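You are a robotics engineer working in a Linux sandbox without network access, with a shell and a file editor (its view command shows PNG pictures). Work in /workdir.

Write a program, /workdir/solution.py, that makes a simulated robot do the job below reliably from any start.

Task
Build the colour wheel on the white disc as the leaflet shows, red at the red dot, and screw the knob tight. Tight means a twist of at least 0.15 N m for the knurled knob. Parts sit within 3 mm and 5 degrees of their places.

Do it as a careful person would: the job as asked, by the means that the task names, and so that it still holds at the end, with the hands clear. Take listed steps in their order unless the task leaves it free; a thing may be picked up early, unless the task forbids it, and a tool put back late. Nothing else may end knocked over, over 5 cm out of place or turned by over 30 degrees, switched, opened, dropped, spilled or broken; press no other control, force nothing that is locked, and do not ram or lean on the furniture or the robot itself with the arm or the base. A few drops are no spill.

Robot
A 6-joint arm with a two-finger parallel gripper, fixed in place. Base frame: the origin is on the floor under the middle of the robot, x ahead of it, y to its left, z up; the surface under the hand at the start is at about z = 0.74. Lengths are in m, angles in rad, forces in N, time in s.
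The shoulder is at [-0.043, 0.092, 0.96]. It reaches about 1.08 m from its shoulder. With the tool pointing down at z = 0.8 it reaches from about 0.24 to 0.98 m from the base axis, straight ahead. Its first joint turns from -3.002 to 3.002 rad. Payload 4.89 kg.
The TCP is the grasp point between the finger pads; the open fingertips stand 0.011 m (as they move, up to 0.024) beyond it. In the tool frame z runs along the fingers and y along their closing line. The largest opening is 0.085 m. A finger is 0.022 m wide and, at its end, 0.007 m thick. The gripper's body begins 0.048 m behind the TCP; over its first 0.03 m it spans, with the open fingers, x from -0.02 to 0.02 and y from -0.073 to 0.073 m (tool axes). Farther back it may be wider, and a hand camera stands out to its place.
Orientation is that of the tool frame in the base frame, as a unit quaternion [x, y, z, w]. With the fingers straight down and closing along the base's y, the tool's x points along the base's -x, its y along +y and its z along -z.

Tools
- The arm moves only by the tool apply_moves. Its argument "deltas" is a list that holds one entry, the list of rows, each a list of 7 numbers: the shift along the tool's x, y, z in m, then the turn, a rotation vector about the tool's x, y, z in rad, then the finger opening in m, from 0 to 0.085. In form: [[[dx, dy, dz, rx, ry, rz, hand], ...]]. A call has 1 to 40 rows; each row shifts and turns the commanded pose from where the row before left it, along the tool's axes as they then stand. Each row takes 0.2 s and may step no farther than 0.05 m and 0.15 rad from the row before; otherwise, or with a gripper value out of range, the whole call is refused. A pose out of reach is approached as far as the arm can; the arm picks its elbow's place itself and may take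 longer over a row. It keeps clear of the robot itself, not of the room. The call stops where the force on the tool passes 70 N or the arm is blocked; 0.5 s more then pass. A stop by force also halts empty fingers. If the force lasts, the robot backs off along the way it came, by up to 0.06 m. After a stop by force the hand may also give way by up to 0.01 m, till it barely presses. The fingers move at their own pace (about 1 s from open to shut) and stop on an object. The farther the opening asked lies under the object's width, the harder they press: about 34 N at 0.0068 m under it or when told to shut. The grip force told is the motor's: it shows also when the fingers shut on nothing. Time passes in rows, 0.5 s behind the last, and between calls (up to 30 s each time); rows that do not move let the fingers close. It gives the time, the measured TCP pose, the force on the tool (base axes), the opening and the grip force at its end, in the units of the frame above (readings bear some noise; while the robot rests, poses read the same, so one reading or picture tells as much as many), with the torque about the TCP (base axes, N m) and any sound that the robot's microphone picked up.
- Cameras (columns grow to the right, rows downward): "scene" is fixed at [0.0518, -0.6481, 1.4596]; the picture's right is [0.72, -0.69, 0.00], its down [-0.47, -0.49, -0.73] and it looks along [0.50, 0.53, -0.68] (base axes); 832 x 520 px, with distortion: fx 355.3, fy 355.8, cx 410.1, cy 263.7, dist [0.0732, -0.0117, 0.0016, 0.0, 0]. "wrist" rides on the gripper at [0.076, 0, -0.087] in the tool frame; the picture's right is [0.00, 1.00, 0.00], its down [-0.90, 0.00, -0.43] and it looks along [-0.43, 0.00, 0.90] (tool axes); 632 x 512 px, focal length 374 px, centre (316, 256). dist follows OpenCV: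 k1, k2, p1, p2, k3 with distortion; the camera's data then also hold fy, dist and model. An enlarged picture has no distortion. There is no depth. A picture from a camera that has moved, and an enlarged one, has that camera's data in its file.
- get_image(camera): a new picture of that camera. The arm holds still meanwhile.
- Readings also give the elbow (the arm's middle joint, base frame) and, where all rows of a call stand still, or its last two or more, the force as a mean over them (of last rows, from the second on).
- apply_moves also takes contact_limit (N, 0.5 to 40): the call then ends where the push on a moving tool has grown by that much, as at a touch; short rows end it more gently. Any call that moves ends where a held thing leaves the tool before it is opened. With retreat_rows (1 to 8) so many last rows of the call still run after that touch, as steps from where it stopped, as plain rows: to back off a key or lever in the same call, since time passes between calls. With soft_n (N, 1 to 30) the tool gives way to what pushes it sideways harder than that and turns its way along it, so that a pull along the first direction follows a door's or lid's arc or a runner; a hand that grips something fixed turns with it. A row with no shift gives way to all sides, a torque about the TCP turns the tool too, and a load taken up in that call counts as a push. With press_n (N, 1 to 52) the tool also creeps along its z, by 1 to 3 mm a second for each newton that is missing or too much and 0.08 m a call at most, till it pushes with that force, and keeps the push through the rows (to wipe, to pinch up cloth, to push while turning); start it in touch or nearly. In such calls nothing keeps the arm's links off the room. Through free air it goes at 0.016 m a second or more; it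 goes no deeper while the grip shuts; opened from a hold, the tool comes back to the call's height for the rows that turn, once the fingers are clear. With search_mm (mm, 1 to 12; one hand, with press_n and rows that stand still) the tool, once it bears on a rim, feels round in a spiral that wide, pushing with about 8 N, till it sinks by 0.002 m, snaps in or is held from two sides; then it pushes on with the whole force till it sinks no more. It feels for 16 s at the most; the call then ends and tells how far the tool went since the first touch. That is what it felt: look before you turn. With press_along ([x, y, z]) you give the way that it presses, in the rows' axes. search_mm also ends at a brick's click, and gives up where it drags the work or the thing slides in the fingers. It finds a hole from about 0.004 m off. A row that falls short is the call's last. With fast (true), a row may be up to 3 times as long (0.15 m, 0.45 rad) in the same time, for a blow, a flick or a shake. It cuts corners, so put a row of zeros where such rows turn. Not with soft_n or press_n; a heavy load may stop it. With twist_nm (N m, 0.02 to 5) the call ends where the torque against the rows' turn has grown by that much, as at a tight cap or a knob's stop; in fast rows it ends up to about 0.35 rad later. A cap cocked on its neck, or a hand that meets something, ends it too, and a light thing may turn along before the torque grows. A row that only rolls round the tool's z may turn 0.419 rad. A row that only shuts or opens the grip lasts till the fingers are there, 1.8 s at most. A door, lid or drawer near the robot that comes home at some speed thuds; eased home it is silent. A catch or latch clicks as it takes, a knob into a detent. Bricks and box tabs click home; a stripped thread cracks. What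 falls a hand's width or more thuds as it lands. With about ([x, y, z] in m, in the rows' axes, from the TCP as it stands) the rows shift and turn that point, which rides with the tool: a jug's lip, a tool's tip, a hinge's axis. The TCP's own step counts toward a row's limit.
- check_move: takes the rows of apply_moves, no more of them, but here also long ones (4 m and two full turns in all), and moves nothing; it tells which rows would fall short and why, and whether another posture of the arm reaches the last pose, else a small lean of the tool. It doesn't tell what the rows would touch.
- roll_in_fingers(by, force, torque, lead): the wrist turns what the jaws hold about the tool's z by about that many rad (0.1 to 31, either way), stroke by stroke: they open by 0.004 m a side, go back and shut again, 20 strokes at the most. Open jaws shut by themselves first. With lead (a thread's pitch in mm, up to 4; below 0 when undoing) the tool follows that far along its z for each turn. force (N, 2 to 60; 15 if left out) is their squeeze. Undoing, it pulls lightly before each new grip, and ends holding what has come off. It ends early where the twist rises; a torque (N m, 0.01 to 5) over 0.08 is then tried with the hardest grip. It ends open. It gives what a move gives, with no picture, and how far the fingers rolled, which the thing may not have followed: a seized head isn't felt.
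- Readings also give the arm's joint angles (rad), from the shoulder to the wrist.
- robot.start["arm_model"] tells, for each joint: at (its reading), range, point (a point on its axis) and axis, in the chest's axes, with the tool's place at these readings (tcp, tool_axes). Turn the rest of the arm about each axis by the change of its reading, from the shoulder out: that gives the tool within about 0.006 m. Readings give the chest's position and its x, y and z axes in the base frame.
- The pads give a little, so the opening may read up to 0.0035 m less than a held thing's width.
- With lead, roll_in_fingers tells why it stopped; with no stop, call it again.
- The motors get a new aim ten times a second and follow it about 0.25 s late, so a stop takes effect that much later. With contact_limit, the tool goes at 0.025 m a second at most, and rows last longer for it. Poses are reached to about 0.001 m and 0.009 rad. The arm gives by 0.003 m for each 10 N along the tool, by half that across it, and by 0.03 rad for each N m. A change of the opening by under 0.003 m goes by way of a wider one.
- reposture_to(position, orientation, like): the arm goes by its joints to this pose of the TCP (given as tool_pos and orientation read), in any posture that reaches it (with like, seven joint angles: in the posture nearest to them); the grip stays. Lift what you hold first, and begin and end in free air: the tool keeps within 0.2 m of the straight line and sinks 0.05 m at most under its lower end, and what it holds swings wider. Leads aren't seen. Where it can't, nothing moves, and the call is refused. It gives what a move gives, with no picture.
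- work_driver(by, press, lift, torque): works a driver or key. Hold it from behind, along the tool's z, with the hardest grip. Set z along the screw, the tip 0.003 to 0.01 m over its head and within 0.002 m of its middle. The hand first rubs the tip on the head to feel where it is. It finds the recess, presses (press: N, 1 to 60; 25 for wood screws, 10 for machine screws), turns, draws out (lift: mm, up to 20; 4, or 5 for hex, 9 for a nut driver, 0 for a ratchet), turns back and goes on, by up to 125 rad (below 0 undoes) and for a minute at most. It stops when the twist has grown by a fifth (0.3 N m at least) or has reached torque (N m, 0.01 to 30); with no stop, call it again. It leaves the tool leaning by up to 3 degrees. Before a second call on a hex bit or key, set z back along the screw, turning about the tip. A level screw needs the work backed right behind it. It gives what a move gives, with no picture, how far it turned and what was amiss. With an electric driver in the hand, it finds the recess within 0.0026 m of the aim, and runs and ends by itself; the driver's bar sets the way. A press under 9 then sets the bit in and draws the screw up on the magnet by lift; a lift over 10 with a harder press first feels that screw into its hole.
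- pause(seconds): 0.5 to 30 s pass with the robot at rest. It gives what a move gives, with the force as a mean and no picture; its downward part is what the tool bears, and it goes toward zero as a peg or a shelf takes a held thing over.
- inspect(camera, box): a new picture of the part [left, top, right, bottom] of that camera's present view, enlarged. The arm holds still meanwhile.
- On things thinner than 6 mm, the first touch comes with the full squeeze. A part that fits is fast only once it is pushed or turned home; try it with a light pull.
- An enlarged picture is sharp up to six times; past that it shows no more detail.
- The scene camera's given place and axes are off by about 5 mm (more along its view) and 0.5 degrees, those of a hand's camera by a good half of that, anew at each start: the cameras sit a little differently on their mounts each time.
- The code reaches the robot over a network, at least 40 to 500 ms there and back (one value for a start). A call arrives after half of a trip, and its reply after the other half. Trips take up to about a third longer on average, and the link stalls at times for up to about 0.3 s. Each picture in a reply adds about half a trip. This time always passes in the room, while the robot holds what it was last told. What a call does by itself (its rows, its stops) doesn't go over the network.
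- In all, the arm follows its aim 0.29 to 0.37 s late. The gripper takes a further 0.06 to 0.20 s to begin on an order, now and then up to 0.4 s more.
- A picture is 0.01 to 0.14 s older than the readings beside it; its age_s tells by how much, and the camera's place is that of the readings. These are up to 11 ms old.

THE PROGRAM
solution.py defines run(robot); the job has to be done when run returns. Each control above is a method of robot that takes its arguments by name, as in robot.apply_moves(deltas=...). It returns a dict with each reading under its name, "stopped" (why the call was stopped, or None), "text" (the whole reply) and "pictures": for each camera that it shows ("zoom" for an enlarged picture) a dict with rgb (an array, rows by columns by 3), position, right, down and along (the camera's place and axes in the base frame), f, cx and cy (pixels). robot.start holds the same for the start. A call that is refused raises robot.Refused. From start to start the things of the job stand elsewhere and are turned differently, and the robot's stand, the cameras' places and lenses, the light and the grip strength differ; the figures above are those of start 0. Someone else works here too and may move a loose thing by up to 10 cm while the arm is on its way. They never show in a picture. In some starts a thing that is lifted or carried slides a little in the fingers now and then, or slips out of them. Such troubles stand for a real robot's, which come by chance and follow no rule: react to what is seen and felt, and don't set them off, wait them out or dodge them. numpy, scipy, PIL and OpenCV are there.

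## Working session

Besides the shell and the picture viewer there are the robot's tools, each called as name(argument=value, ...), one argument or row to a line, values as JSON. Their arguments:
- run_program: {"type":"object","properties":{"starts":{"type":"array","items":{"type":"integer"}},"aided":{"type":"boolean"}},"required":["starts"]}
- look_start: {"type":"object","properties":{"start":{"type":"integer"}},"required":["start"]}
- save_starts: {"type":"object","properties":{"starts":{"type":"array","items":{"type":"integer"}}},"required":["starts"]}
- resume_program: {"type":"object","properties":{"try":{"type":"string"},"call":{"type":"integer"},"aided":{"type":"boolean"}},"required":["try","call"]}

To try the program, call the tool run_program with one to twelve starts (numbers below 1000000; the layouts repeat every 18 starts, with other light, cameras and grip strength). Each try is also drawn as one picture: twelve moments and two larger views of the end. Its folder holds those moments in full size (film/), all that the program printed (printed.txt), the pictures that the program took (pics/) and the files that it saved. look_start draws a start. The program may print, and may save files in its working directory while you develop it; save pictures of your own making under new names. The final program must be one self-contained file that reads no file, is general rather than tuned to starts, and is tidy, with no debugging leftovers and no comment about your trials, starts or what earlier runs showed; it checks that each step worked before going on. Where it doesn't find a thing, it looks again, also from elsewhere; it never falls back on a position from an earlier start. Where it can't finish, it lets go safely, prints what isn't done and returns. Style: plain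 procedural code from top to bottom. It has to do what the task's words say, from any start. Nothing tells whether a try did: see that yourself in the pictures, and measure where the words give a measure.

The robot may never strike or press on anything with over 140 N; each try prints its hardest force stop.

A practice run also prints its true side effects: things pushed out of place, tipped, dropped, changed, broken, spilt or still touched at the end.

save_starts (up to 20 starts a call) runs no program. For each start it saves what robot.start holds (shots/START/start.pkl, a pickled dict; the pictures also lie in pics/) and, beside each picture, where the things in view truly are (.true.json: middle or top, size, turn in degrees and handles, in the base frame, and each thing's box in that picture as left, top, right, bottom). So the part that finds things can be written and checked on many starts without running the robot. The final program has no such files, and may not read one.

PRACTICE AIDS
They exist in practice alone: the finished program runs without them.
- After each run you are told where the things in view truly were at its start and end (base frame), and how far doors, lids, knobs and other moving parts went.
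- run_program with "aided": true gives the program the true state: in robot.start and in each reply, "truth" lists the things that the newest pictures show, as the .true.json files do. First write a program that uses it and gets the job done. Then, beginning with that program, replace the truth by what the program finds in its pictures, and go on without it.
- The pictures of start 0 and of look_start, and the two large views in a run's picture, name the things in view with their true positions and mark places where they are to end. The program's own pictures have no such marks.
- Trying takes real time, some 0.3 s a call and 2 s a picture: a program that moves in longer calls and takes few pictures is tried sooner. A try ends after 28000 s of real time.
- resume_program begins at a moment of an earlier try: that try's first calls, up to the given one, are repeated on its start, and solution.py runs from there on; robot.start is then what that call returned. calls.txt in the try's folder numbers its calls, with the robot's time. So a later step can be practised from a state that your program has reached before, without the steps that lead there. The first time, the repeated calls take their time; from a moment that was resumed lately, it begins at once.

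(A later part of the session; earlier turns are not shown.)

```bash
cd /workdir && ls dev && wc -l dev/p*.py dev/hooks.py && cat dev/p1_geometry.py
```

```text
a.png
an.py
b.sh
base.py
cal1.py
g.py
hooks.py
lib.py
m0.png
m1.png
m2.png
main.py
mm.py
mont.py
p1_geometry.py
p2_vision.py
p3_job.py
rect.py
rows.pkl
sl.sh
t1.py
t2.py
t3.py
t4.py
t_mask.py
t_match.py
x1.npy
  146 dev/p1_geometry.py
  278 dev/p2_vision.py
  642 dev/p3_job.py
   55 dev/hooks.py
 1121 total
"""Build the colour wheel: eight blocks on the disc's pegs, then the pointer, then the knob.

Parts are found by matching their outlines in the pictures and are named by their colour.
Lengths are in m and angles in rad. Poses are 4 x 4 matrices in the base frame; a part's own
origin is the middle of its underside.
"""
from types import SimpleNamespace

import cv2
import numpy as np
from scipy.ndimage import map_coordinates
from scipy.optimize import least_squares
from scipy.spatial.transform import Rotation

# ---------------------------------------------------------------- the job

# The leaflet's order, clockwise from the red dot as seen from above, with each hue in degrees.
HUES = {"red": 1, "orange": 26, "yellow": 55, "green": 110,
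        "teal": 173, "blue": 222, "purple": 271, "pink": 330}
PARTS = [*HUES, "pointer", "knob"]

TABLE = 0.74
DISC_RADIUS, DISC_HEIGHT = 0.1156, 0.022
DOT_OUT, DOT_RADIUS = 0.104, 0.0079
PEG_OUT, PEG_HEIGHT = 0.066, 0.0095
BOSS_RADIUS, BOSS_TOP, STUD_TOP = 0.0107, 0.0394, 0.066
BLOCK_WIDTH, BLOCK_HEIGHT, BEVEL = 0.052, 0.016, 0.0004
BLOCK_OUTLINE = np.array([(-0.0374, 0.026), (-0.0158, -0.026), (0.0158, -0.026), (0.0374, 0.026)])
HUB_RADIUS, HUB_HEIGHT, ARM_HEIGHT = 0.011, 0.014, 0.0025
ARM_OUTLINE = np.array([(0.009, -0.0049), (0.04, -0.0039), (0.0518, 0), (0.04, 0.0039), (0.009, 0.0049)])
KNOB_RADIUS, KNOB_HEIGHT, HOLE_RADIUS = 0.014, 0.016, 0.0033

UP = np.array([0.0, 0.0, 1.0])


# ---------------------------------------------------------------- geometry

def wrap(angle, period=2 * np.pi):
    return (angle + period / 2) % period - period / 2


def heading(angle):
    return np.array([np.cos(angle), np.sin(angle), 0.0])


def rotation(vector):
    return Rotation.from_rotvec(vector).as_matrix()


def make_pose(position, turn):
    pose = np.eye(4)
    pose[:3, :3], pose[:3, 3] = turn, position
    return pose


def flat_pose(x, y, z, yaw=0.0):
    return make_pose((x, y, z), rotation(yaw * UP))


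def shifted(pose, shift):
    return make_pose(pose[:3, 3] + shift, pose[:3, :3])


def transform(pose, points):
    return points @ pose[:3, :3].T + pose[:3, 3]


def yaw_of(pose):
    return np.arctan2(pose[1, 0], pose[0, 0])


def tilt_of(pose):
    return np.arccos(min(1.0, abs(pose[2, 2])))


def gap(first, second):
    """The level distance between two poses."""
    return np.linalg.norm(first[:2, 3] - second[:2, 3])


def circle(radius, corners=48):
    angles = np.linspace(0, 2 * np.pi, corners, endpoint=False)
    return radius * np.c_[np.cos(angles), np.sin(angles)]


def raised(outline, z):
    return np.c_[outline, np.full(len(outline), z)]


def prism(outline, low, high):
    return np.vstack([raised(outline, low), raised(outline, high)])


def rectangle(x0, x1, y0, y1):
    return np.array([(x0, y0), (x1, y0), (x1, y1), (x0, y1)])


def points_along(loop, spacing):
    """Evenly spread points on a closed polygon, and its direction at each."""
    points, directions = [], []
    for start, end in zip(loop, np.roll(loop, -1, axis=0)):
        length = np.linalg.norm(end - start)
        count = max(1, round(length / spacing))
        points += [start + (end - start) * (i + 0.5) / count for i in range(count)]
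        directions += [(end - start) / length] * count
    return np.array(points), np.array(directions)


# ---------------------------------------------------------------- the parts' shapes

def make_shape(height, level, outline, loops, solids=(), period=2 * np.pi):
    """A shape for matching, which repeats after a turn by period (0 for a round one).

    The first search uses the polygons of the outline, all at one level. The close fit uses the
    loops, which are edges in plain view, and the silhouette of the convex solids.
    """
    return SimpleNamespace(height=height, level=level, outline=[raised(polygon, level) for polygon in outline],
                           loops=list(loops), solids=list(solids), period=period)


def seat_in_disc(name):
    """Where a part belongs, in the frame of the disc, whose x points at the red dot."""
    if name == "pointer":
        return flat_pose(0, 0, BOSS_TOP)
    if name == "knob":
        return flat_pose(0, 0, BOSS_TOP + HUB_HEIGHT)
    angle = -PARTS.index(name) * np.pi / 4
    return flat_pose(*PEG_OUT * heading(angle)[:2], DISC_HEIGHT, angle - np.pi / 2)


ARMS = [ARM_OUTLINE @ rotation(k * 2 * np.pi / 3 * UP)[:2, :2] for k in range(3)]
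BLOCK = make_shape(BLOCK_HEIGHT, BLOCK_HEIGHT, [BLOCK_OUTLINE], [raised(BLOCK_OUTLINE, BLOCK_HEIGHT - BEVEL)],
                   [prism(BLOCK_OUTLINE, BEVEL, BLOCK_HEIGHT - BEVEL)])
POINTER = make_shape(HUB_HEIGHT, ARM_HEIGHT, ARMS, [raised(circle(HOLE_RADIUS, 12), HUB_HEIGHT)],
                     [prism(circle(HUB_RADIUS, 24), 0, HUB_HEIGHT)] + [prism(arm, 0, ARM_HEIGHT) for arm in ARMS],
                     period=2 * np.pi / 3)
KNOB_TOP = [circle(KNOB_RADIUS - 0.0008, 32), circle(HOLE_RADIUS, 16)]
KNOB = make_shape(KNOB_HEIGHT, KNOB_HEIGHT, KNOB_TOP, [raised(loop, KNOB_HEIGHT) for loop in KNOB_TOP],
                  [prism(circle(KNOB_RADIUS, 24), 0, KNOB_HEIGHT)], period=0)
DISC = make_shape(DISC_HEIGHT, DISC_HEIGHT, [circle(DISC_RADIUS, 180)],
                  [raised(circle(DISC_RADIUS, 180), DISC_HEIGHT),
                   raised(circle(DOT_RADIUS, 24) + [DOT_OUT, 0], DISC_HEIGHT)], period=0)
PEG = np.vstack([prism(rectangle(-0.0119, 0.0119, -0.0069, 0.0069), 0, PEG_HEIGHT - 0.003),
                 raised(rectangle(-0.0089, 0.0089, -0.0039, 0.0039), PEG_HEIGHT)])
BOSS = prism(circle(BOSS_RADIUS, 24), DISC_HEIGHT, BOSS_TOP)
SHAPES = {**dict.fromkeys(HUES, BLOCK), "pointer": POINTER, "knob": KNOB}
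```

```bash
cd /workdir && cat dev/p2_vision.py
```

```text
# ---------------------------------------------------------------- the arm and the hand

SHOULDER = np.array([0.06, 0.0, 0.96])
ARM_LENGTH, ARM_SIDE, WRIST_LINK, TOOL_LENGTH = 0.817, 0.134, 0.100, 0.242
ROLL_LIMIT = np.radians(171)
OPEN = 0.085
DOWN = np.diag([-1.0, 1.0, -1.0])


def tip_length(opening):
    """How far the fingertips stand beyond the TCP."""
    return np.interp(opening, [0.02, 0.028, 0.04, 0.052, 0.064, 0.075, 0.085],
                     [0.0242, 0.0237, 0.0224, 0.0203, 0.0178, 0.0145, 0.0106])


def finger_boxes(opening):
    """The fingers and their links as boxes (x0, x1, y0, y1, z0, z1) in the tool frame."""
    y, tip = opening / 2, tip_length(opening)
    right = [(-0.011, 0.011, y, y + 0.007, tip - 0.038, tip),
             (-0.008, 0.008, y, y + 0.014, tip - 0.042, tip - 0.007),
             (-0.008, 0.008, y, y + 0.032, tip - 0.06, tip - 0.041),
             (-0.018, 0.018, y - 0.008, y + 0.03, -0.075, tip - 0.045),
             (-0.008, 0.008, y, 0.062 + y / 4, -0.09, tip - 0.066)]
    return right + [(x0, x1, -y1, -y0, z0, z1) for x0, x1, y0, y1, z0, z1 in right]


BODY_BOXES = [(-0.02, 0.02, -0.04, 0.04, -0.095, -0.048), (-0.038, 0.038, -0.038, 0.038, -0.24, -0.095),
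              (0.06, 0.096, -0.016, 0.016, -0.116, -0.081), (-0.053, -0.03, -0.02, 0.02, -0.12, -0.081)]


def box_corners(box):
    return prism(rectangle(*box[:4]), *box[4:])


def arm_bearing(tool):
    """The angle of the arm's first joint at this pose of the tool."""
    wrist = tool[:3, 3] - TOOL_LENGTH * tool[:3, 2] - SHOULDER
    return np.arctan2(wrist[1], wrist[0]) - np.arcsin(min(1.0, ARM_SIDE / np.hypot(*wrist[:2])))


def spare_reach(tool):
    """How much the arm could still stretch at this pose of the tool."""
    side = heading(arm_bearing(tool) + np.pi / 2)
    link = np.cross(tool[:3, 2], side)
    inner = (tool[:3, 3] - TOOL_LENGTH * tool[:3, 2] - SHOULDER - ARM_SIDE * side
             - WRIST_LINK * link / np.linalg.norm(link))
    return ARM_LENGTH - np.linalg.norm(inner)


def outward(position):
    return heading(np.arctan2(position[1] - SHOULDER[1], position[0] - SHOULDER[0]))


def lean_of(tool):
    """The rotation vector that takes a tool pointing straight down to this tool's direction."""
    return np.cross(-UP, tool[:3, 2]) / np.sinc(tilt_of(tool) / np.pi)


def roll_of(tool):
    """About the last joint's angle: 0 with the camera on the robot's side of the hand."""
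    upright = rotation(-lean_of(tool)) @ tool[:3, :3] @ DOWN
    return wrap(arm_bearing(tool) - np.arctan2(upright[1, 0], upright[0, 0]))


def tool_pose(position, roll, lean=(0.0, 0.0, 0.0)):
    tool = make_pose(position, rotation(lean) @ DOWN)
    tool[:3, :3] = rotation(lean) @ rotation((arm_bearing(tool) - roll) * UP) @ DOWN
    return tool


def within_reach(tool, pivot=None):
    """The pose, leant outward about the pivot by just as much as the arm needs to reach it."""
    pivot = tool[:3, 3] if pivot is None else pivot
    turn = rotation(np.radians(0.5) * np.cross(-UP, outward(pivot)))
    while spare_reach(tool) < 0.003 and tilt_of(tool) < np.radians(50):
        tool = make_pose(pivot - turn @ pivot, turn) @ tool
    return tool


# ---------------------------------------------------------------- pictures

def make_view(picture, mount=None, tool=None, opening=None):
    """A picture with its camera. mount corrects the hand camera: a shift and a turn."""
    axes = Rotation.from_matrix(np.array([picture["right"], picture["down"], picture["along"]]).T)
    rgb = np.asarray(picture["rgb"], np.float32) / 255
    return SimpleNamespace(rgb=rgb, lab=cv2.cvtColor(rgb, cv2.COLOR_RGB2Lab), tool=tool, opening=opening,
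                           camera=make_pose(picture["position"], axes.as_matrix()),
                           mount=np.zeros(6) if mount is None else mount,
                           focal=np.array([picture["f"], picture.get("fy", picture["f"])]),
                           centre=np.array([picture["cx"], picture["cy"]]) - 0.5,
                           lens=picture.get("dist", np.zeros(5)), load=[])


def project(view, points):
    camera = view.camera @ make_pose(view.mount[:3], rotation(view.mount[3:]))
    local = (points - camera[:3, 3]) @ camera[:3, :3]
    x, y = np.moveaxis(local[..., :2] / np.maximum(local[..., 2:], 1e-3), -1, 0)
    k1, k2, p1, p2, k3 = view.lens[:5]
    rr = np.minimum(x * x + y * y, 4.0)
    scale = 1 + rr * (k1 + rr * (k2 + rr * k3))
    bent = np.stack([x * scale + 2 * p1 * x * y + p2 * (rr + 2 * x * x),
                     y * scale + 2 * p2 * x * y + p1 * (rr + 2 * y * y)], axis=-1)
    return np.clip(bent * view.focal + view.centre, -1e4, 1e4)


def pixels_for(view, pose, length):
    return length * view.focal[0] / np.linalg.norm(pose[:3, 3] - view.camera[:3, 3])


def sample(image, pixels):
    """The image's channels at sub-pixel places."""
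    where = [pixels[..., 1], pixels[..., 0]]
    return np.stack([map_coordinates(image[..., c], where, order=1, mode="nearest")
                     for c in range(image.shape[2])], axis=-1)


def unhidden(view, of_load=False):
    """A mask of the pixels that the fingers and (unless it is looked for) what they hold leave free."""
    solids = [] if of_load else list(view.load)
    if view.tool is not None:
        depth = tip_length(view.opening) - 0.014 if of_load else np.inf
        solids += [transform(view.tool, box_corners((*box[:5], min(box[5], depth))))
                   for box in finger_boxes(view.opening) + BODY_BOXES[:1]]
    mask = np.zeros(view.rgb.shape[:2], np.uint8)
    mask[1:-1, 1:-1] = 1
    for solid in solids:
        cv2.fillConvexPoly(mask, cv2.convexHull(project(view, solid).round().astype(np.int32)), 0)
    return cv2.erode(mask, np.ones((5, 5), np.uint8))


def from_above(view, centre, z, half, step):
    """The picture laid out on a level square: its grid of points, Lab colours and seen pixels."""
    line = np.arange(-half, half, step)
    x, y = np.meshgrid(centre[0] + line, centre[1] + line)
    grid = np.stack([x, y, np.full_like(x, z)], axis=-1)
    pixels = project(view, grid).astype(np.float32)
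    lab = cv2.remap(view.lab, pixels, None, cv2.INTER_LINEAR, borderMode=cv2.BORDER_REPLICATE)
    return grid, lab, cv2.remap(unhidden(view), pixels, None, cv2.INTER_NEAREST)


def match(view, shape, centre, z, half, step, count):
    """The best few (score, pose) at which the shape's outline lies on edges, standing at height z."""
    grid, lab, seen = from_above(view, centre, z + shape.level, half, step)
    lab = cv2.GaussianBlur(lab, (0, 0), 0.8)
    slope = cv2.Sobel(lab, -1, 1, 0, scale=1 / 8) + 1j * cv2.Sobel(lab, -1, 0, 1, scale=1 / 8)
    edges = (slope * slope).sum(axis=-1)  # doubled angles, so that an edge's sign does not count
    strength = np.abs(edges)
    edges *= seen / (np.sqrt(strength * cv2.dilate(strength, np.ones((5, 5)))) + 2.0)

    length = sum(np.linalg.norm(loop - np.roll(loop, 1, axis=0), axis=1).sum() for loop in shape.outline)
    points, directions = map(np.vstack, zip(*[points_along(loop, length / 45) for loop in shape.outline]))
    points, directions = points[:, :2] @ [1, 1j] / step, directions[:, :2] @ [1, 1j]
    pad, size = int(np.abs(points).max()) + 2, len(grid)
    real, imag = (np.pad(part, pad).astype(np.float32) for part in (edges.real, edges.imag))
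    best, best_yaw = np.full((size, size), -1.0, np.float32), np.zeros((size, size))
    for yaw in np.arange(0, shape.period or 0.01, np.radians(5)):
        score = np.zeros_like(best)
        for point, normal in zip(points * np.exp(1j * yaw), -(directions * np.exp(1j * yaw)) ** 2):
            row, column = pad + round(point.imag), pad + round(point.real)
            window = np.s_[row:row + size, column:column + size]
            cv2.scaleAdd(real[window], normal.real / len(points), score, score)
            cv2.scaleAdd(imag[window], normal.imag / len(points), score, score)
        best_yaw[score > best] = yaw
        best = np.maximum(best, score)

    found = []
    for _ in range(count):
        row, column = map(int, np.unravel_index(best.argmax(), best.shape))
        found.append((float(best[row, column]), flat_pose(*grid[row, column, :2], z, best_yaw[row, column])))
        cv2.circle(best, (column, row), int(0.7 * pad), -1, -1)
    return found


def visible_edges(view, shape, pose, mask):
    """Points on the shape's edges that nothing hides, and the edges' directions there."""
    edges, heights = [(loop, loop[0, 2] + 0.001) for loop in shape.loops], np.zeros(mask.shape, np.float32)
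    for solid in sorted(shape.solids, key=lambda solid: solid[:, 2].max()):
        pixels = project(view, transform(pose, solid)).astype(np.float32)
        order = cv2.convexHull(pixels, returnPoints=False)[:, 0]
        edges.append((solid[order], solid[:, 2].max() - 0.001))
        cv2.fillConvexPoly(heights, pixels[order].round().astype(np.int32), float(solid[:, 2].max()))
    heights = np.where(mask, cv2.erode(heights, np.ones((5, 5), np.uint8)), np.inf)
    points, directions = [], []
    for loop, height in edges:
        on_loop, direction = points_along(loop, 0.0025)
        pixels = np.clip(project(view, transform(pose, on_loop)).round(), 0, np.flip(mask.shape) - 1).astype(int)
        seen = heights[pixels[:, 1], pixels[:, 0]] < height
        points.append(on_loop[seen])
        directions.append(direction[seen])
    return np.vstack(points), np.vstack(directions)


def find_edges(view, shape, pose, mask, reach):
    """For points on the shape's visible edges, the strongest edge in the picture within reach.

    Gives the points (in the shape's frame), their normals and edges (in pixels), and whether an
    edge was there at all.
    """
    points, directions = visible_edges(view, shape, pose, mask)
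    pixels = project(view, transform(pose, points))
    along = project(view, transform(pose, points + 1e-4 * directions)) - pixels
    along /= np.linalg.norm(along, axis=1, keepdims=True) + 1e-9
    normals = along[:, ::-1] * [1, -1]

    span = max(2.0, pixels_for(view, pose, reach))
    offsets = np.arange(-span - 1.5, span + 1.6, 0.5)
    line = pixels[:, None] + offsets[:, None] * normals[:, None]
    profile = sum(sample(view.lab, line + side * along[:, None]) for side in (-1, 0, 1)) / 3
    change = np.linalg.norm(profile[:, 4:] - profile[:, :-4], axis=-1)
    offsets, inner = offsets[3:-3], change[:, 1:-1]
    peaks = inner * ((inner >= change[:, :-2]) & (inner >= change[:, 2:]))
    at = (np.sqrt(peaks) * np.exp(-0.5 * (offsets / span) ** 2)).argmax(axis=1)
    rows = np.arange(len(at))
    before, peak, after = (change[rows, at + k] for k in range(3))
    offset = offsets[at] + 0.25 * np.clip((after - before) / np.maximum(2 * peak - before - after, 1e-6), -1, 1)
    return points, normals, pixels + offset[:, None] * normals, peaks[rows, at] > 3.0


FLAT, ANY = (0, 1, 5), (0, 1, 2, 3, 4, 5)


def fit(views, shape, pose, free=FLAT, reach=0.004, of_load=False, calibrate=False):
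    """Draw the shape onto the pictures' edges. Gives its pose and the share of edge points that agree.

    free names the shifts (0 to 2) and turns (3 to 5) that may change, in the shape's axes. With
    calibrate, the mount that the views share is fitted too.
    """
    masks = [unhidden(view, of_load) for view in views]
    free, mount = list(free), views[0].mount
    spread = np.array([0.003] * 3 + [0.05] * 3)[free]
    if calibrate:
        spread = np.r_[spread, [0.003] * 3, [0.005] * 3]

    def pose_at(values):
        change = np.zeros(6)
        change[free] = (values * spread)[:len(free)]
        if calibrate:
            mount[:] = (values * spread)[len(free):]
        return pose @ make_pose(change[:3], rotation(change[3:]))

    def misses(values, edges):
        now = pose_at(values)
        return np.concatenate([((project(view, transform(now, points)) - targets) * normals).sum(axis=1)
                               for view, (points, normals, targets, _) in zip(views, edges)])

    values = np.zeros(len(spread))
    for stage in (1.0, 0.7, 0.45, 0.3, 0.15):
        edges = [find_edges(view, shape, pose_at(values), mask, reach * stage)
                 for view, mask in zip(views, masks)]
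        present = np.concatenate([found[3] for found in edges])
        if present.sum() < 15:
            return pose, 0.0
        scale = 0.4 + 1.5 * stage ** 2
        values = least_squares(lambda v: np.r_[misses(v, edges)[present], 0.3 * v], values,
                               loss="cauchy", f_scale=scale, max_nfev=15).x
    allowed = max(0.8, pixels_for(views[-1], pose, 0.0005))
    return pose_at(values), float((present & (np.abs(misses(values, edges)) < allowed)).mean())


def hsv(colours):
    return cv2.cvtColor(np.median(colours, axis=0).astype(np.float32)[None, None], cv2.COLOR_RGB2HSV)[0, 0]


def name_of(view, shape, pose):
    """Which part has this shape and the colour seen at this pose, if any."""
    if shape is not BLOCK:
        top = raised(circle(0.008, 16), shape.height)
        grey = hsv(sample(view.rgb, project(view, transform(pose, top))))[1] < 0.45
        return ("knob" if shape is KNOB else "pointer") if grey else None
    rings = [points_along(raised(BLOCK_OUTLINE * size, BLOCK_HEIGHT), 0.004)[0] for size in (0.4, 0.7, 0.88)]
    colours = sample(view.rgb, project(view, transform(pose, np.vstack(rings))))
    darker = colours[np.argsort(colours.sum(axis=1))[:len(colours) // 3]]  # these are not washed out
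    hue, saturation, _ = hsv(darker)
    if min(saturation, hsv(colours)[1]) < 0.25:
        return None
    return min(HUES, key=lambda name: abs(wrap(hue - HUES[name], 360)))
```

```bash
cd /workdir && sed -n 1,420p dev/p3_job.py
```

```text
# ---------------------------------------------------------------- moving and looking

def note(job, reply):
    """Take over the readings of a reply. Gives the reason for a stop, if there was one."""
    job.tool = job.aim = make_pose(reply["tool_pos"], Rotation.from_quat(reply["orientation"]).as_matrix())
    job.width, job.reply = reply["width"], reply
    return reply["stopped"]


def turn_between(start, end):
    return Rotation.from_matrix(start[:3, :3].T @ end[:3, :3]).as_rotvec()


def waypoints(start, end, step):
    """Poses on the straight way between two poses of the tool, with the wrist inside its range."""
    rolls, leans = np.array([roll_of(start), roll_of(end)]), np.array([lean_of(start), lean_of(end)])
    way = end[:3, 3] - start[:3, 3]
    swing = abs(wrap(arm_bearing(end) - arm_bearing(start)) - (rolls[1] - rolls[0]))
    count = int(max(np.linalg.norm(way) / step, (swing + np.linalg.norm(leans[1] - leans[0])) / 0.12)) + 1
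    between = [tool_pose(start[:3, 3] + share * way, [1 - share, share] @ rolls, [1 - share, share] @ leans)
               for share in np.arange(1, count) / count]
    return [within_reach(pose) for pose in between] + [end]


def move(job, *targets, step=0.04, still=0, **options):
    """Go through the poses in rows of at most this length. Gives the reason for a stop.

    job.aim follows the commanded pose. After long rows the arm rests a few mm off it, so the
    measured pose corrects it only after short ones.
    """
    rows, aim = [], job.aim
    for target in targets:
        for pose in waypoints(aim, target, step):
            turn, way = turn_between(aim, pose), pose[:3, 3] - aim[:3, 3]
            count = int(max(np.linalg.norm(turn) / 0.148, np.linalg.norm(way) / 0.049)) + 1
            for k in range(count):
                axes = aim[:3, :3] @ rotation(turn * k / count)
                rows.append([*(way @ axes / count).tolist(), *(turn / count).tolist(), job.opening])
            aim = pose
    rows += [[0.0] * 6 + [job.opening]] * still
    for first in range(0, len(rows), 40):
        stopped = note(job, job.robot.apply_moves(deltas=[rows[first:first + 40]], **options))
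        if stopped:
            return stopped
    miss = job.tool[:3, 3] - aim[:3, 3]
    share = 1.0 if np.linalg.norm(miss) > 0.012 else 0.5 if step < 0.001 else 0.0
    job.aim = make_pose(aim[:3, 3] + share * miss, aim[:3, :3] @ rotation(share * turn_between(aim, job.tool)))
    return None


def set_fingers(job, opening):
    job.opening = float(np.clip(opening, 0.0, OPEN))
    move(job, still=2)


def align(job, target):
    """Creep onto a pose from just above it, again while the tool rests off it."""
    for attempt in range(4):
        if move(job, shifted(target, 0.002 * UP), target, step=0.0008):
            return
        if attempt and np.linalg.norm(job.tool[:3, 3] - target[:3, 3]) < 0.001:
            return


def rise(job, z):
    """Lift the tool straight up to at least this height."""
    if job.aim[2, 3] < z - 0.002:
        move(job, within_reach(shifted(job.aim, (z - job.aim[2, 3]) * UP)), step=0.015)


def travel(job, target):
    """Take the hand to a pose: up clear of everything on the table, across and down."""
    z = job.table + 0.105
    if gap(job.tool, target) > 0.03 or abs(roll_of(job.tool) - roll_of(target)) > 0.3:
        rise(job, z)
        if target[2, 3] < z:
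            move(job, within_reach(shifted(target, (z - target[2, 3]) * UP)))
    move(job, target, step=0.04 if target[2, 3] >= z else 0.015, still=1)


def bodies(name, pose):
    """Convex solids that make up a part at this pose."""
    return [transform(pose, solid) for solid in SHAPES[name].solids]


def look(job):
    picture = job.robot.get_image(camera="wrist")["pictures"]["wrist"]
    view = make_view(picture, job.mount, job.tool, job.width)
    if job.holding:
        view.load = bodies(job.holding, job.tool @ job.grip)
    return view


def look_at(job, point, height, roll=0.0):
    """A picture from this height over the table, with the point in its free upper middle."""
    position = np.array([point[0], point[1], job.table + height - 0.087])
    position += tool_pose(position, roll)[:3, 0] * (0.33 * (height - 0.02) - 0.076)
    radius = np.hypot(*(position - SHOULDER)[:2])
    position += outward(position) * (np.clip(radius, 0.33, 0.87) - radius)
    if not job.holding:
        job.opening = OPEN
    travel(job, within_reach(tool_pose(position, roll)))
    return look(job)


# ---------------------------------------------------------------- finding the disc

def fit_disc(job, views, pose, free=FLAT, reach=0.004, calibrate=False):
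    """Fit the disc with its dot, its boss, the pegs that are still bare and the parts that it bears."""
    loops, solids = list(DISC.loops), [BOSS] * ("pointer" not in job.fitted)
    solids += [transform(seat_in_disc(name), PEG) for name in HUES if name not in job.fitted]
    for name, place in job.fitted.items():
        loops += [transform(place, loop) for loop in SHAPES[name].loops]
        solids += bodies(name, place)
    shape = make_shape(DISC_HEIGHT, DISC_HEIGHT, [], loops, solids)
    return fit(views, shape, pose, free, reach, calibrate=calibrate)


def disc_in(job, view, centre):
    """The disc's pose if the view shows it near this place, else None."""
    score, pose = match(view, DISC, centre, job.table, 0.28, 0.002, 1)[0]
    ring = raised(circle(DOT_OUT + 0.003, 360), DISC_HEIGHT)
    pixels = project(view, transform(pose, ring))
    colours = sample(view.rgb, pixels)
    redness = (colours[:, 0] - colours[:, 1] - np.abs(colours[:, 1] - colours[:, 2])
               ) * sample(unhidden(view)[..., None], pixels)[:, 0]
    redness = sum(np.roll(redness, shift) for shift in range(-3, 4)) / 7
    if score < 0.3 or redness.max() < 0.15:
        return None
    pose = pose @ flat_pose(0, 0, 0, np.radians(redness.argmax()))
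    return pose if fit_disc(job, [view], pose, ANY, 0.007)[1] > 0.5 else None


def disc_guesses(job):
    """Places at which to look for the disc: its last one, what the fixed camera shows, then all round."""
    if job.disc is not None:
        yield job.disc[:3, 3]
    scene = make_view(job.robot.get_image(camera="scene")["pictures"]["scene"])
    for score, pose in match(scene, DISC, (0.3, 0.0), job.table, 1.0, 0.004, 3):
        if score > 0.4 and 0.35 < np.hypot(*(pose[:3, 3] - SHOULDER)[:2]) < 1.0:
            yield pose[:3, 3]
    for bearing in np.radians([30, 5, -20, -45, 55, 80]):
        yield SHOULDER + 0.7 * heading(bearing)


def find_disc(job):
    for place in disc_guesses(job):
        for roll in (0.0, 1.2):
            view = look_at(job, place, 0.34, roll)
            pose = disc_in(job, view, place)
            if pose is not None:
                job.disc = pose
                return view
    raise RuntimeError("the disc was not found")


def view_disc(job, roll=0.0):
    """A close picture of the whole disc, whose pose is brought up to date from it."""
    for _ in range(3):
        view = look_at(job, job.disc[:3, 3], 0.25, roll)
        pose, agreement = fit_disc(job, [view], job.disc)
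        if agreement > 0.7:
            job.disc = pose
            return view
        find_disc(job)
    raise RuntimeError("the disc could not be measured")


def touch_down(job, point, z, roll):
    """The height at which the shut fingers meet what is expected at this point and height."""
    job.opening = 0.0
    goal = tool_pose((point[0], point[1], z + tip_length(0.0)), roll)
    travel(job, shifted(goal, 0.02 * UP))
    touched = move(job, shifted(goal, -0.015 * UP), step=0.0015, contact_limit=2.0)
    height = job.tool[2, 3] - tip_length(0.0) + 0.0003
    rise(job, z + 0.06)
    return height if touched else None


def calibrate(job):
    """Feel how high the disc is; then find how the hand camera sits on its mount, from all round."""
    for _ in range(3):
        views = [find_disc(job)]
        ahead = outward(job.disc[:3, 3])
        top = touch_down(job, job.disc[:3, 3] - 0.095 * ahead, job.table + DISC_HEIGHT, np.pi / 2)
        if top is None:
            continue
        job.table = job.disc[2, 3] = top - DISC_HEIGHT
        for side, height, roll in ((0.06, 0.21, 1.7), (0.08, 0.23, 0.0), (-0.08, 0.23, 0.0), (-0.06, 0.21, -1.7)):
            views.append(look_at(job, job.disc[:3, 3] + side * np.cross(UP, ahead), height, roll))
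        pose, agreement = fit_disc(job, views, job.disc, reach=0.012, calibrate=True)
        if agreement > 0.85:
            job.disc = pose
            return
        job.mount[:] = 0
    raise RuntimeError("the hand camera could not be calibrated on the disc")


# ---------------------------------------------------------------- finding the loose parts

def parts_in(job, view, centre, half, wanted):
    """The wanted parts that the view shows lying flat on the table, as {name: pose}."""
    found = {}
    for shape, step, count, least in ((BLOCK, 0.0017, 12, 0.5), (POINTER, 0.0015, 3, 0.35), (KNOB, 0.001, 8, 0.45)):
        if not any(SHAPES[name] is shape for name in wanted):
            continue
        for score, pose in match(view, shape, centre, job.table, half, step, count):
            if score < least or gap(pose, job.disc) < DISC_RADIUS or behind_leaflet(job, pose):
                continue
            pose, agreement = fit([view], shape, pose, FLAT if shape.period else (0, 1), 0.003)
            name = name_of(view, shape, pose)
            if agreement > 0.6 and name in wanted and name not in found:
                found[name] = pose
    return found


def find_leaflet(job, view):
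    """Points on the leaflet's leaning face, found from its white foot behind the disc."""
    grid, lab, seen = from_above(view, job.disc[:3, 3], job.table, 0.5, 0.003)
    radius = np.linalg.norm(grid - job.disc[:3, 3], axis=-1)
    table = np.median(lab[(seen > 0) & (radius > 0.14) & (radius < 0.3)], axis=0)
    paper = ((seen > 0) & (radius > DISC_RADIUS + 0.018) & (lab[..., 0] > table[0] + 8)
             & (np.hypot(lab[..., 1], lab[..., 2]) < 0.75 * np.hypot(*table[1:])))
    _, labels, stats, _ = cv2.connectedComponentsWithStats(paper.astype(np.uint8))
    paper &= stats[labels, cv2.CC_STAT_AREA] > 400
    if not paper.any():
        return None
    back = (grid[paper & (radius < radius[paper].min() + 0.04)] - job.disc[:3, 3]).mean(axis=0)
    frame = flat_pose(*job.disc[:3, 3], np.arctan2(back[1], back[0]))
    depth, side, _ = transform(np.linalg.inv(frame), grid[paper]).T
    front = np.percentile(depth[np.abs(side) < 0.2], 0.5)
    side = side[np.abs(depth - front) < 0.06]
    return SimpleNamespace(frame=frame, front=front, left=side.max(), right=side.min())


def behind_leaflet(job, pose):
    if job.leaflet is None:
        return False
    depth, side, _ = transform(np.linalg.inv(job.leaflet.frame), pose[:3, 3])
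    return depth > job.leaflet.front and job.leaflet.right < side < job.leaflet.left


def stations(job):
    """Places round the disc from which to look over the table."""
    ahead = outward(job.disc[:3, 3])
    left = np.cross(UP, ahead)
    for forward, side in ((-0.06, 0), (0, -0.25), (-0.06, 0.25), (-0.25, -0.15), (-0.25, 0.15), (0.1, -0.3)):
        yield job.disc[:3, 3] + forward * ahead + side * left


def survey(job):
    """Note where the parts lie, and where the leaflet stands."""
    for place in stations(job):
        view = look_at(job, place, 0.42)
        job.leaflet = job.leaflet or find_leaflet(job, view)
        job.loose.update(parts_in(job, view, place, 0.42, [name for name in PARTS if name not in job.loose]))
        if len(job.loose) == len(PARTS):
            break
    job.area = cv2.convexHull(np.float32([pose[:2, 3] for pose in [job.disc, *job.loose.values()]]))


def fallen_part(job, views, name, centre):
    """The pose of a part that lies tilted or on other things near this place, or None."""
    shape, best, best_agreement = SHAPES[name], None, 0.55
    for height in (0.0, 0.008, 0.016, 0.024, 0.032, 0.04):
        for _, pose in match(views[0], shape, centre, job.table + height, 0.15, 0.0015, 6):
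            if name_of(views[0], shape, pose) != name:
                continue
            for reach in (0.01, 0.004):
                pose, agreement = fit(views, shape, pose, ANY, reach)
            if agreement > best_agreement and all(name_of(view, shape, pose) == name for view in views):
                best, best_agreement = pose, agreement
    return best


def locate(job, name):
    """Look for a loose part anew: round its last place, then over the whole table."""
    last = job.loose.pop(name, None)
    others = [other for other in PARTS if other not in job.fitted]
    places = [(last[:3, 3], 0.28)] if last is not None else []
    for place, height in places + [(place, 0.38) for place in stations(job)]:
        views = []
        for roll in (0.0, 1.4):
            views.append(look_at(job, place, height, roll))
            job.loose.update(parts_in(job, views[-1], place, height, others))
            if name in job.loose:
                return
        pose = fallen_part(job, views, name, place)
        if pose is not None:
            job.loose[name] = pose
            return
    raise RuntimeError(f"the {name} part was not found")


# ---------------------------------------------------------------- choosing a grip

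def obstacles(job, skip):
    """Points on the tops of everything on the table but the named part."""
    tops = [raised(circle(radius, 90), DISC_HEIGHT) for radius in np.arange(0.026, 0.117, 0.01)]
    tops += [raised(circle(BOSS_RADIUS, 12), BOSS_TOP), raised(circle(0.003, 4), STUD_TOP)]
    tops += [transform(seat_in_disc(name), PEG) for name in HUES]
    points = [transform(job.disc, np.vstack(tops))]
    poses = {**job.loose, **{name: job.disc @ seat_in_disc(name) for name in job.fitted}}
    for name, pose in poses.items():
        if name != skip:
            for solid in bodies(name, pose):
                top = solid[len(solid) // 2:]
                points += [points_along(top, 0.004)[0], points_along((top + top.mean(axis=0)) / 2, 0.006)[0], top]
    if job.leaflet:
        depth, side = np.meshgrid(np.arange(0, 0.135, 0.006), np.arange(job.leaflet.right, job.leaflet.left, 0.012))
        face = np.c_[job.leaflet.front + depth.ravel(), side.ravel(), 2 * depth.ravel()]
        points.append(transform(job.leaflet.frame, face))
    return np.vstack(points)


def clearance(tool, opening, points):
    """The least distance between the hand and the points, negative where it would hit them."""
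    local = transform(np.linalg.inv(tool), points)[:, None]
    local = local[np.linalg.norm(local[:, 0], axis=1) < 0.26]
    boxes = np.array(finger_boxes(opening) + BODY_BOXES)
    outside = np.maximum(boxes[:, ::2] - local, local - boxes[:, 1::2])
    distance = np.linalg.norm(np.maximum(outside, 0), axis=-1) + np.minimum(outside.max(axis=-1), 0)
    return distance.min(initial=0.1)


def holds(name):
    """Ways to take hold of a part: (cost, middle, yaw, width, opening, fingertips' height, exact).

    An exact hold leaves the part square in the hand; the others serve only to move it.
    """
    if name == "knob":
        return [(0, (0, 0), yaw, 0.0275, 0.040, 0.003, True) for yaw in np.arange(12) * np.pi / 6]
    if name == "pointer":
        return [(k % 2 * 0.3, (0, 0), k * np.pi / 3, 0.022, 0.034, 0.0058, True) for k in range(6)]
    ways = []
    for flip in (0, np.pi):
        ways += [(abs(x) * 50, (x, 0), flip, BLOCK_WIDTH, 0.063, 0.004, True) for x in (0, -0.003, 0.003)]
        for skew in np.radians([0, -8, 8, -16, 16]):
            ways += [(1 + 4 * abs(skew) + 50 * abs(x), (x, 0), flip + skew, BLOCK_WIDTH, 0.078, 0.002, False)
                     for x in (0, -0.009, 0.009)]
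            ways += [(1.5 + 4 * abs(skew), (-0.0054 * side, 0.013), flip - side * np.radians(67.5) + skew,
                      0.068, OPEN, 0.002, False) for side in (-1, 1)]
    return ways


def grip_pose(pose, way, lean):
    """The tool's pose for a hold, leant about the fingers' closing line."""
    _, middle, yaw, width, _, low, _ = way
    tips = flat_pose(*middle, low + 0.011 * abs(np.sin(lean)), yaw) @ flat_pose(0.01 * np.sin(lean), 0, 0)
    axes = DOWN @ rotation((0, -lean, 0))
    return pose @ tips @ make_pose(-tip_length(width) * axes[:, 2], axes)


def seat_goal(job, name, grip, shift=(0.0, 0.0, 0.0)):
    """The tool's pose that puts a part, held so, in its place (or this far from it)."""
    seat, period = shifted(job.disc @ seat_in_disc(name), shift), SHAPES[name].period or np.pi / 18
    turns = np.arange(0, 2 * np.pi - 0.01, period)
    goals = [seat @ flat_pose(0, 0, 0, turn) @ np.linalg.inv(grip) for turn in turns]
    return within_reach(min(goals, key=lambda goal: abs(roll_of(goal))), seat[:3, 3] + 0.004 * UP)


def plan_grip(job, name):
    """The best hold for a loose part: its way and lean, and whether it can go straight to its place."""
    pose, points, plans = job.loose[name], obstacles(job, name), []
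    flat = pose[2, 3] < job.table + 0.002 and tilt_of(pose) < 0.04
    for way in holds(name):
        sign = np.sign(heading(yaw_of(pose) + way[2]) @ outward(pose[:3, 3]))
        for lean in sign * np.radians(np.arange(0, 46, 3)):
            tool = grip_pose(pose, way, lean)
            if spare_reach(tool) > 0.003:
                break
        else:
            continue
        if abs(roll_of(tool)) > ROLL_LIMIT - 0.3 * abs(lean) or (name, way[1:3]) in job.failed:
            continue
        seat_roll = abs(roll_of(seat_goal(job, name, np.linalg.inv(tool) @ pose)))
        direct = way[6] and flat and lean == 0 and seat_roll < ROLL_LIMIT
        room = clearance(tool, way[4], points)
        cost = (way[0] + 3 * abs(lean) + 0.1 * abs(roll_of(tool)) + (0.1 * seat_roll if direct else 2)
                + 20 * max(0, 0.012 - room) + 1500 * max(0, 0.002 - room))
        plans.append((cost, way, lean, direct))
    if not plans:
        raise RuntimeError(f"the {name} part lies out of the hand's reach")
    return min(plans, key=lambda plan: plan[0])[1:]


# ---------------------------------------------------------------- picking up and setting down

def still_held(job):
    """Whether the part is still between the fingers; if not, it counts as loose about where it fell."""
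    if job.holding and job.width < job.held_width - 0.006:
        print(f"the {job.holding} part slipped out of the fingers")
        job.loose[job.holding], job.holding = job.tool @ job.grip, None
    return job.holding is not None


def let_go(job):
    set_fingers(job, job.width + 0.009)
    job.holding = None


def pick_up(job, name):
    """Grip a loose part where a last look shows it. Gives whether the hold is fit for assembly.

    Afterwards job.holding tells whether anything was gripped at all.
    """
    way, lean, direct = plan_grip(job, name)
    shape, pose = SHAPES[name], job.loose[name]
    job.opening = OPEN
    travel(job, within_reach(shifted(grip_pose(pose, way, lean), 0.04 * UP)))
    view = look(job)
    pose, agreement = fit([view], shape, pose, FLAT if shape.period else (0, 1), 0.006)
    if agreement < 0.6 or name_of(view, shape, pose) != name:
        locate(job, name)
        return False
    job.loose[name] = pose

    goal = grip_pose(pose, way, lean)
```

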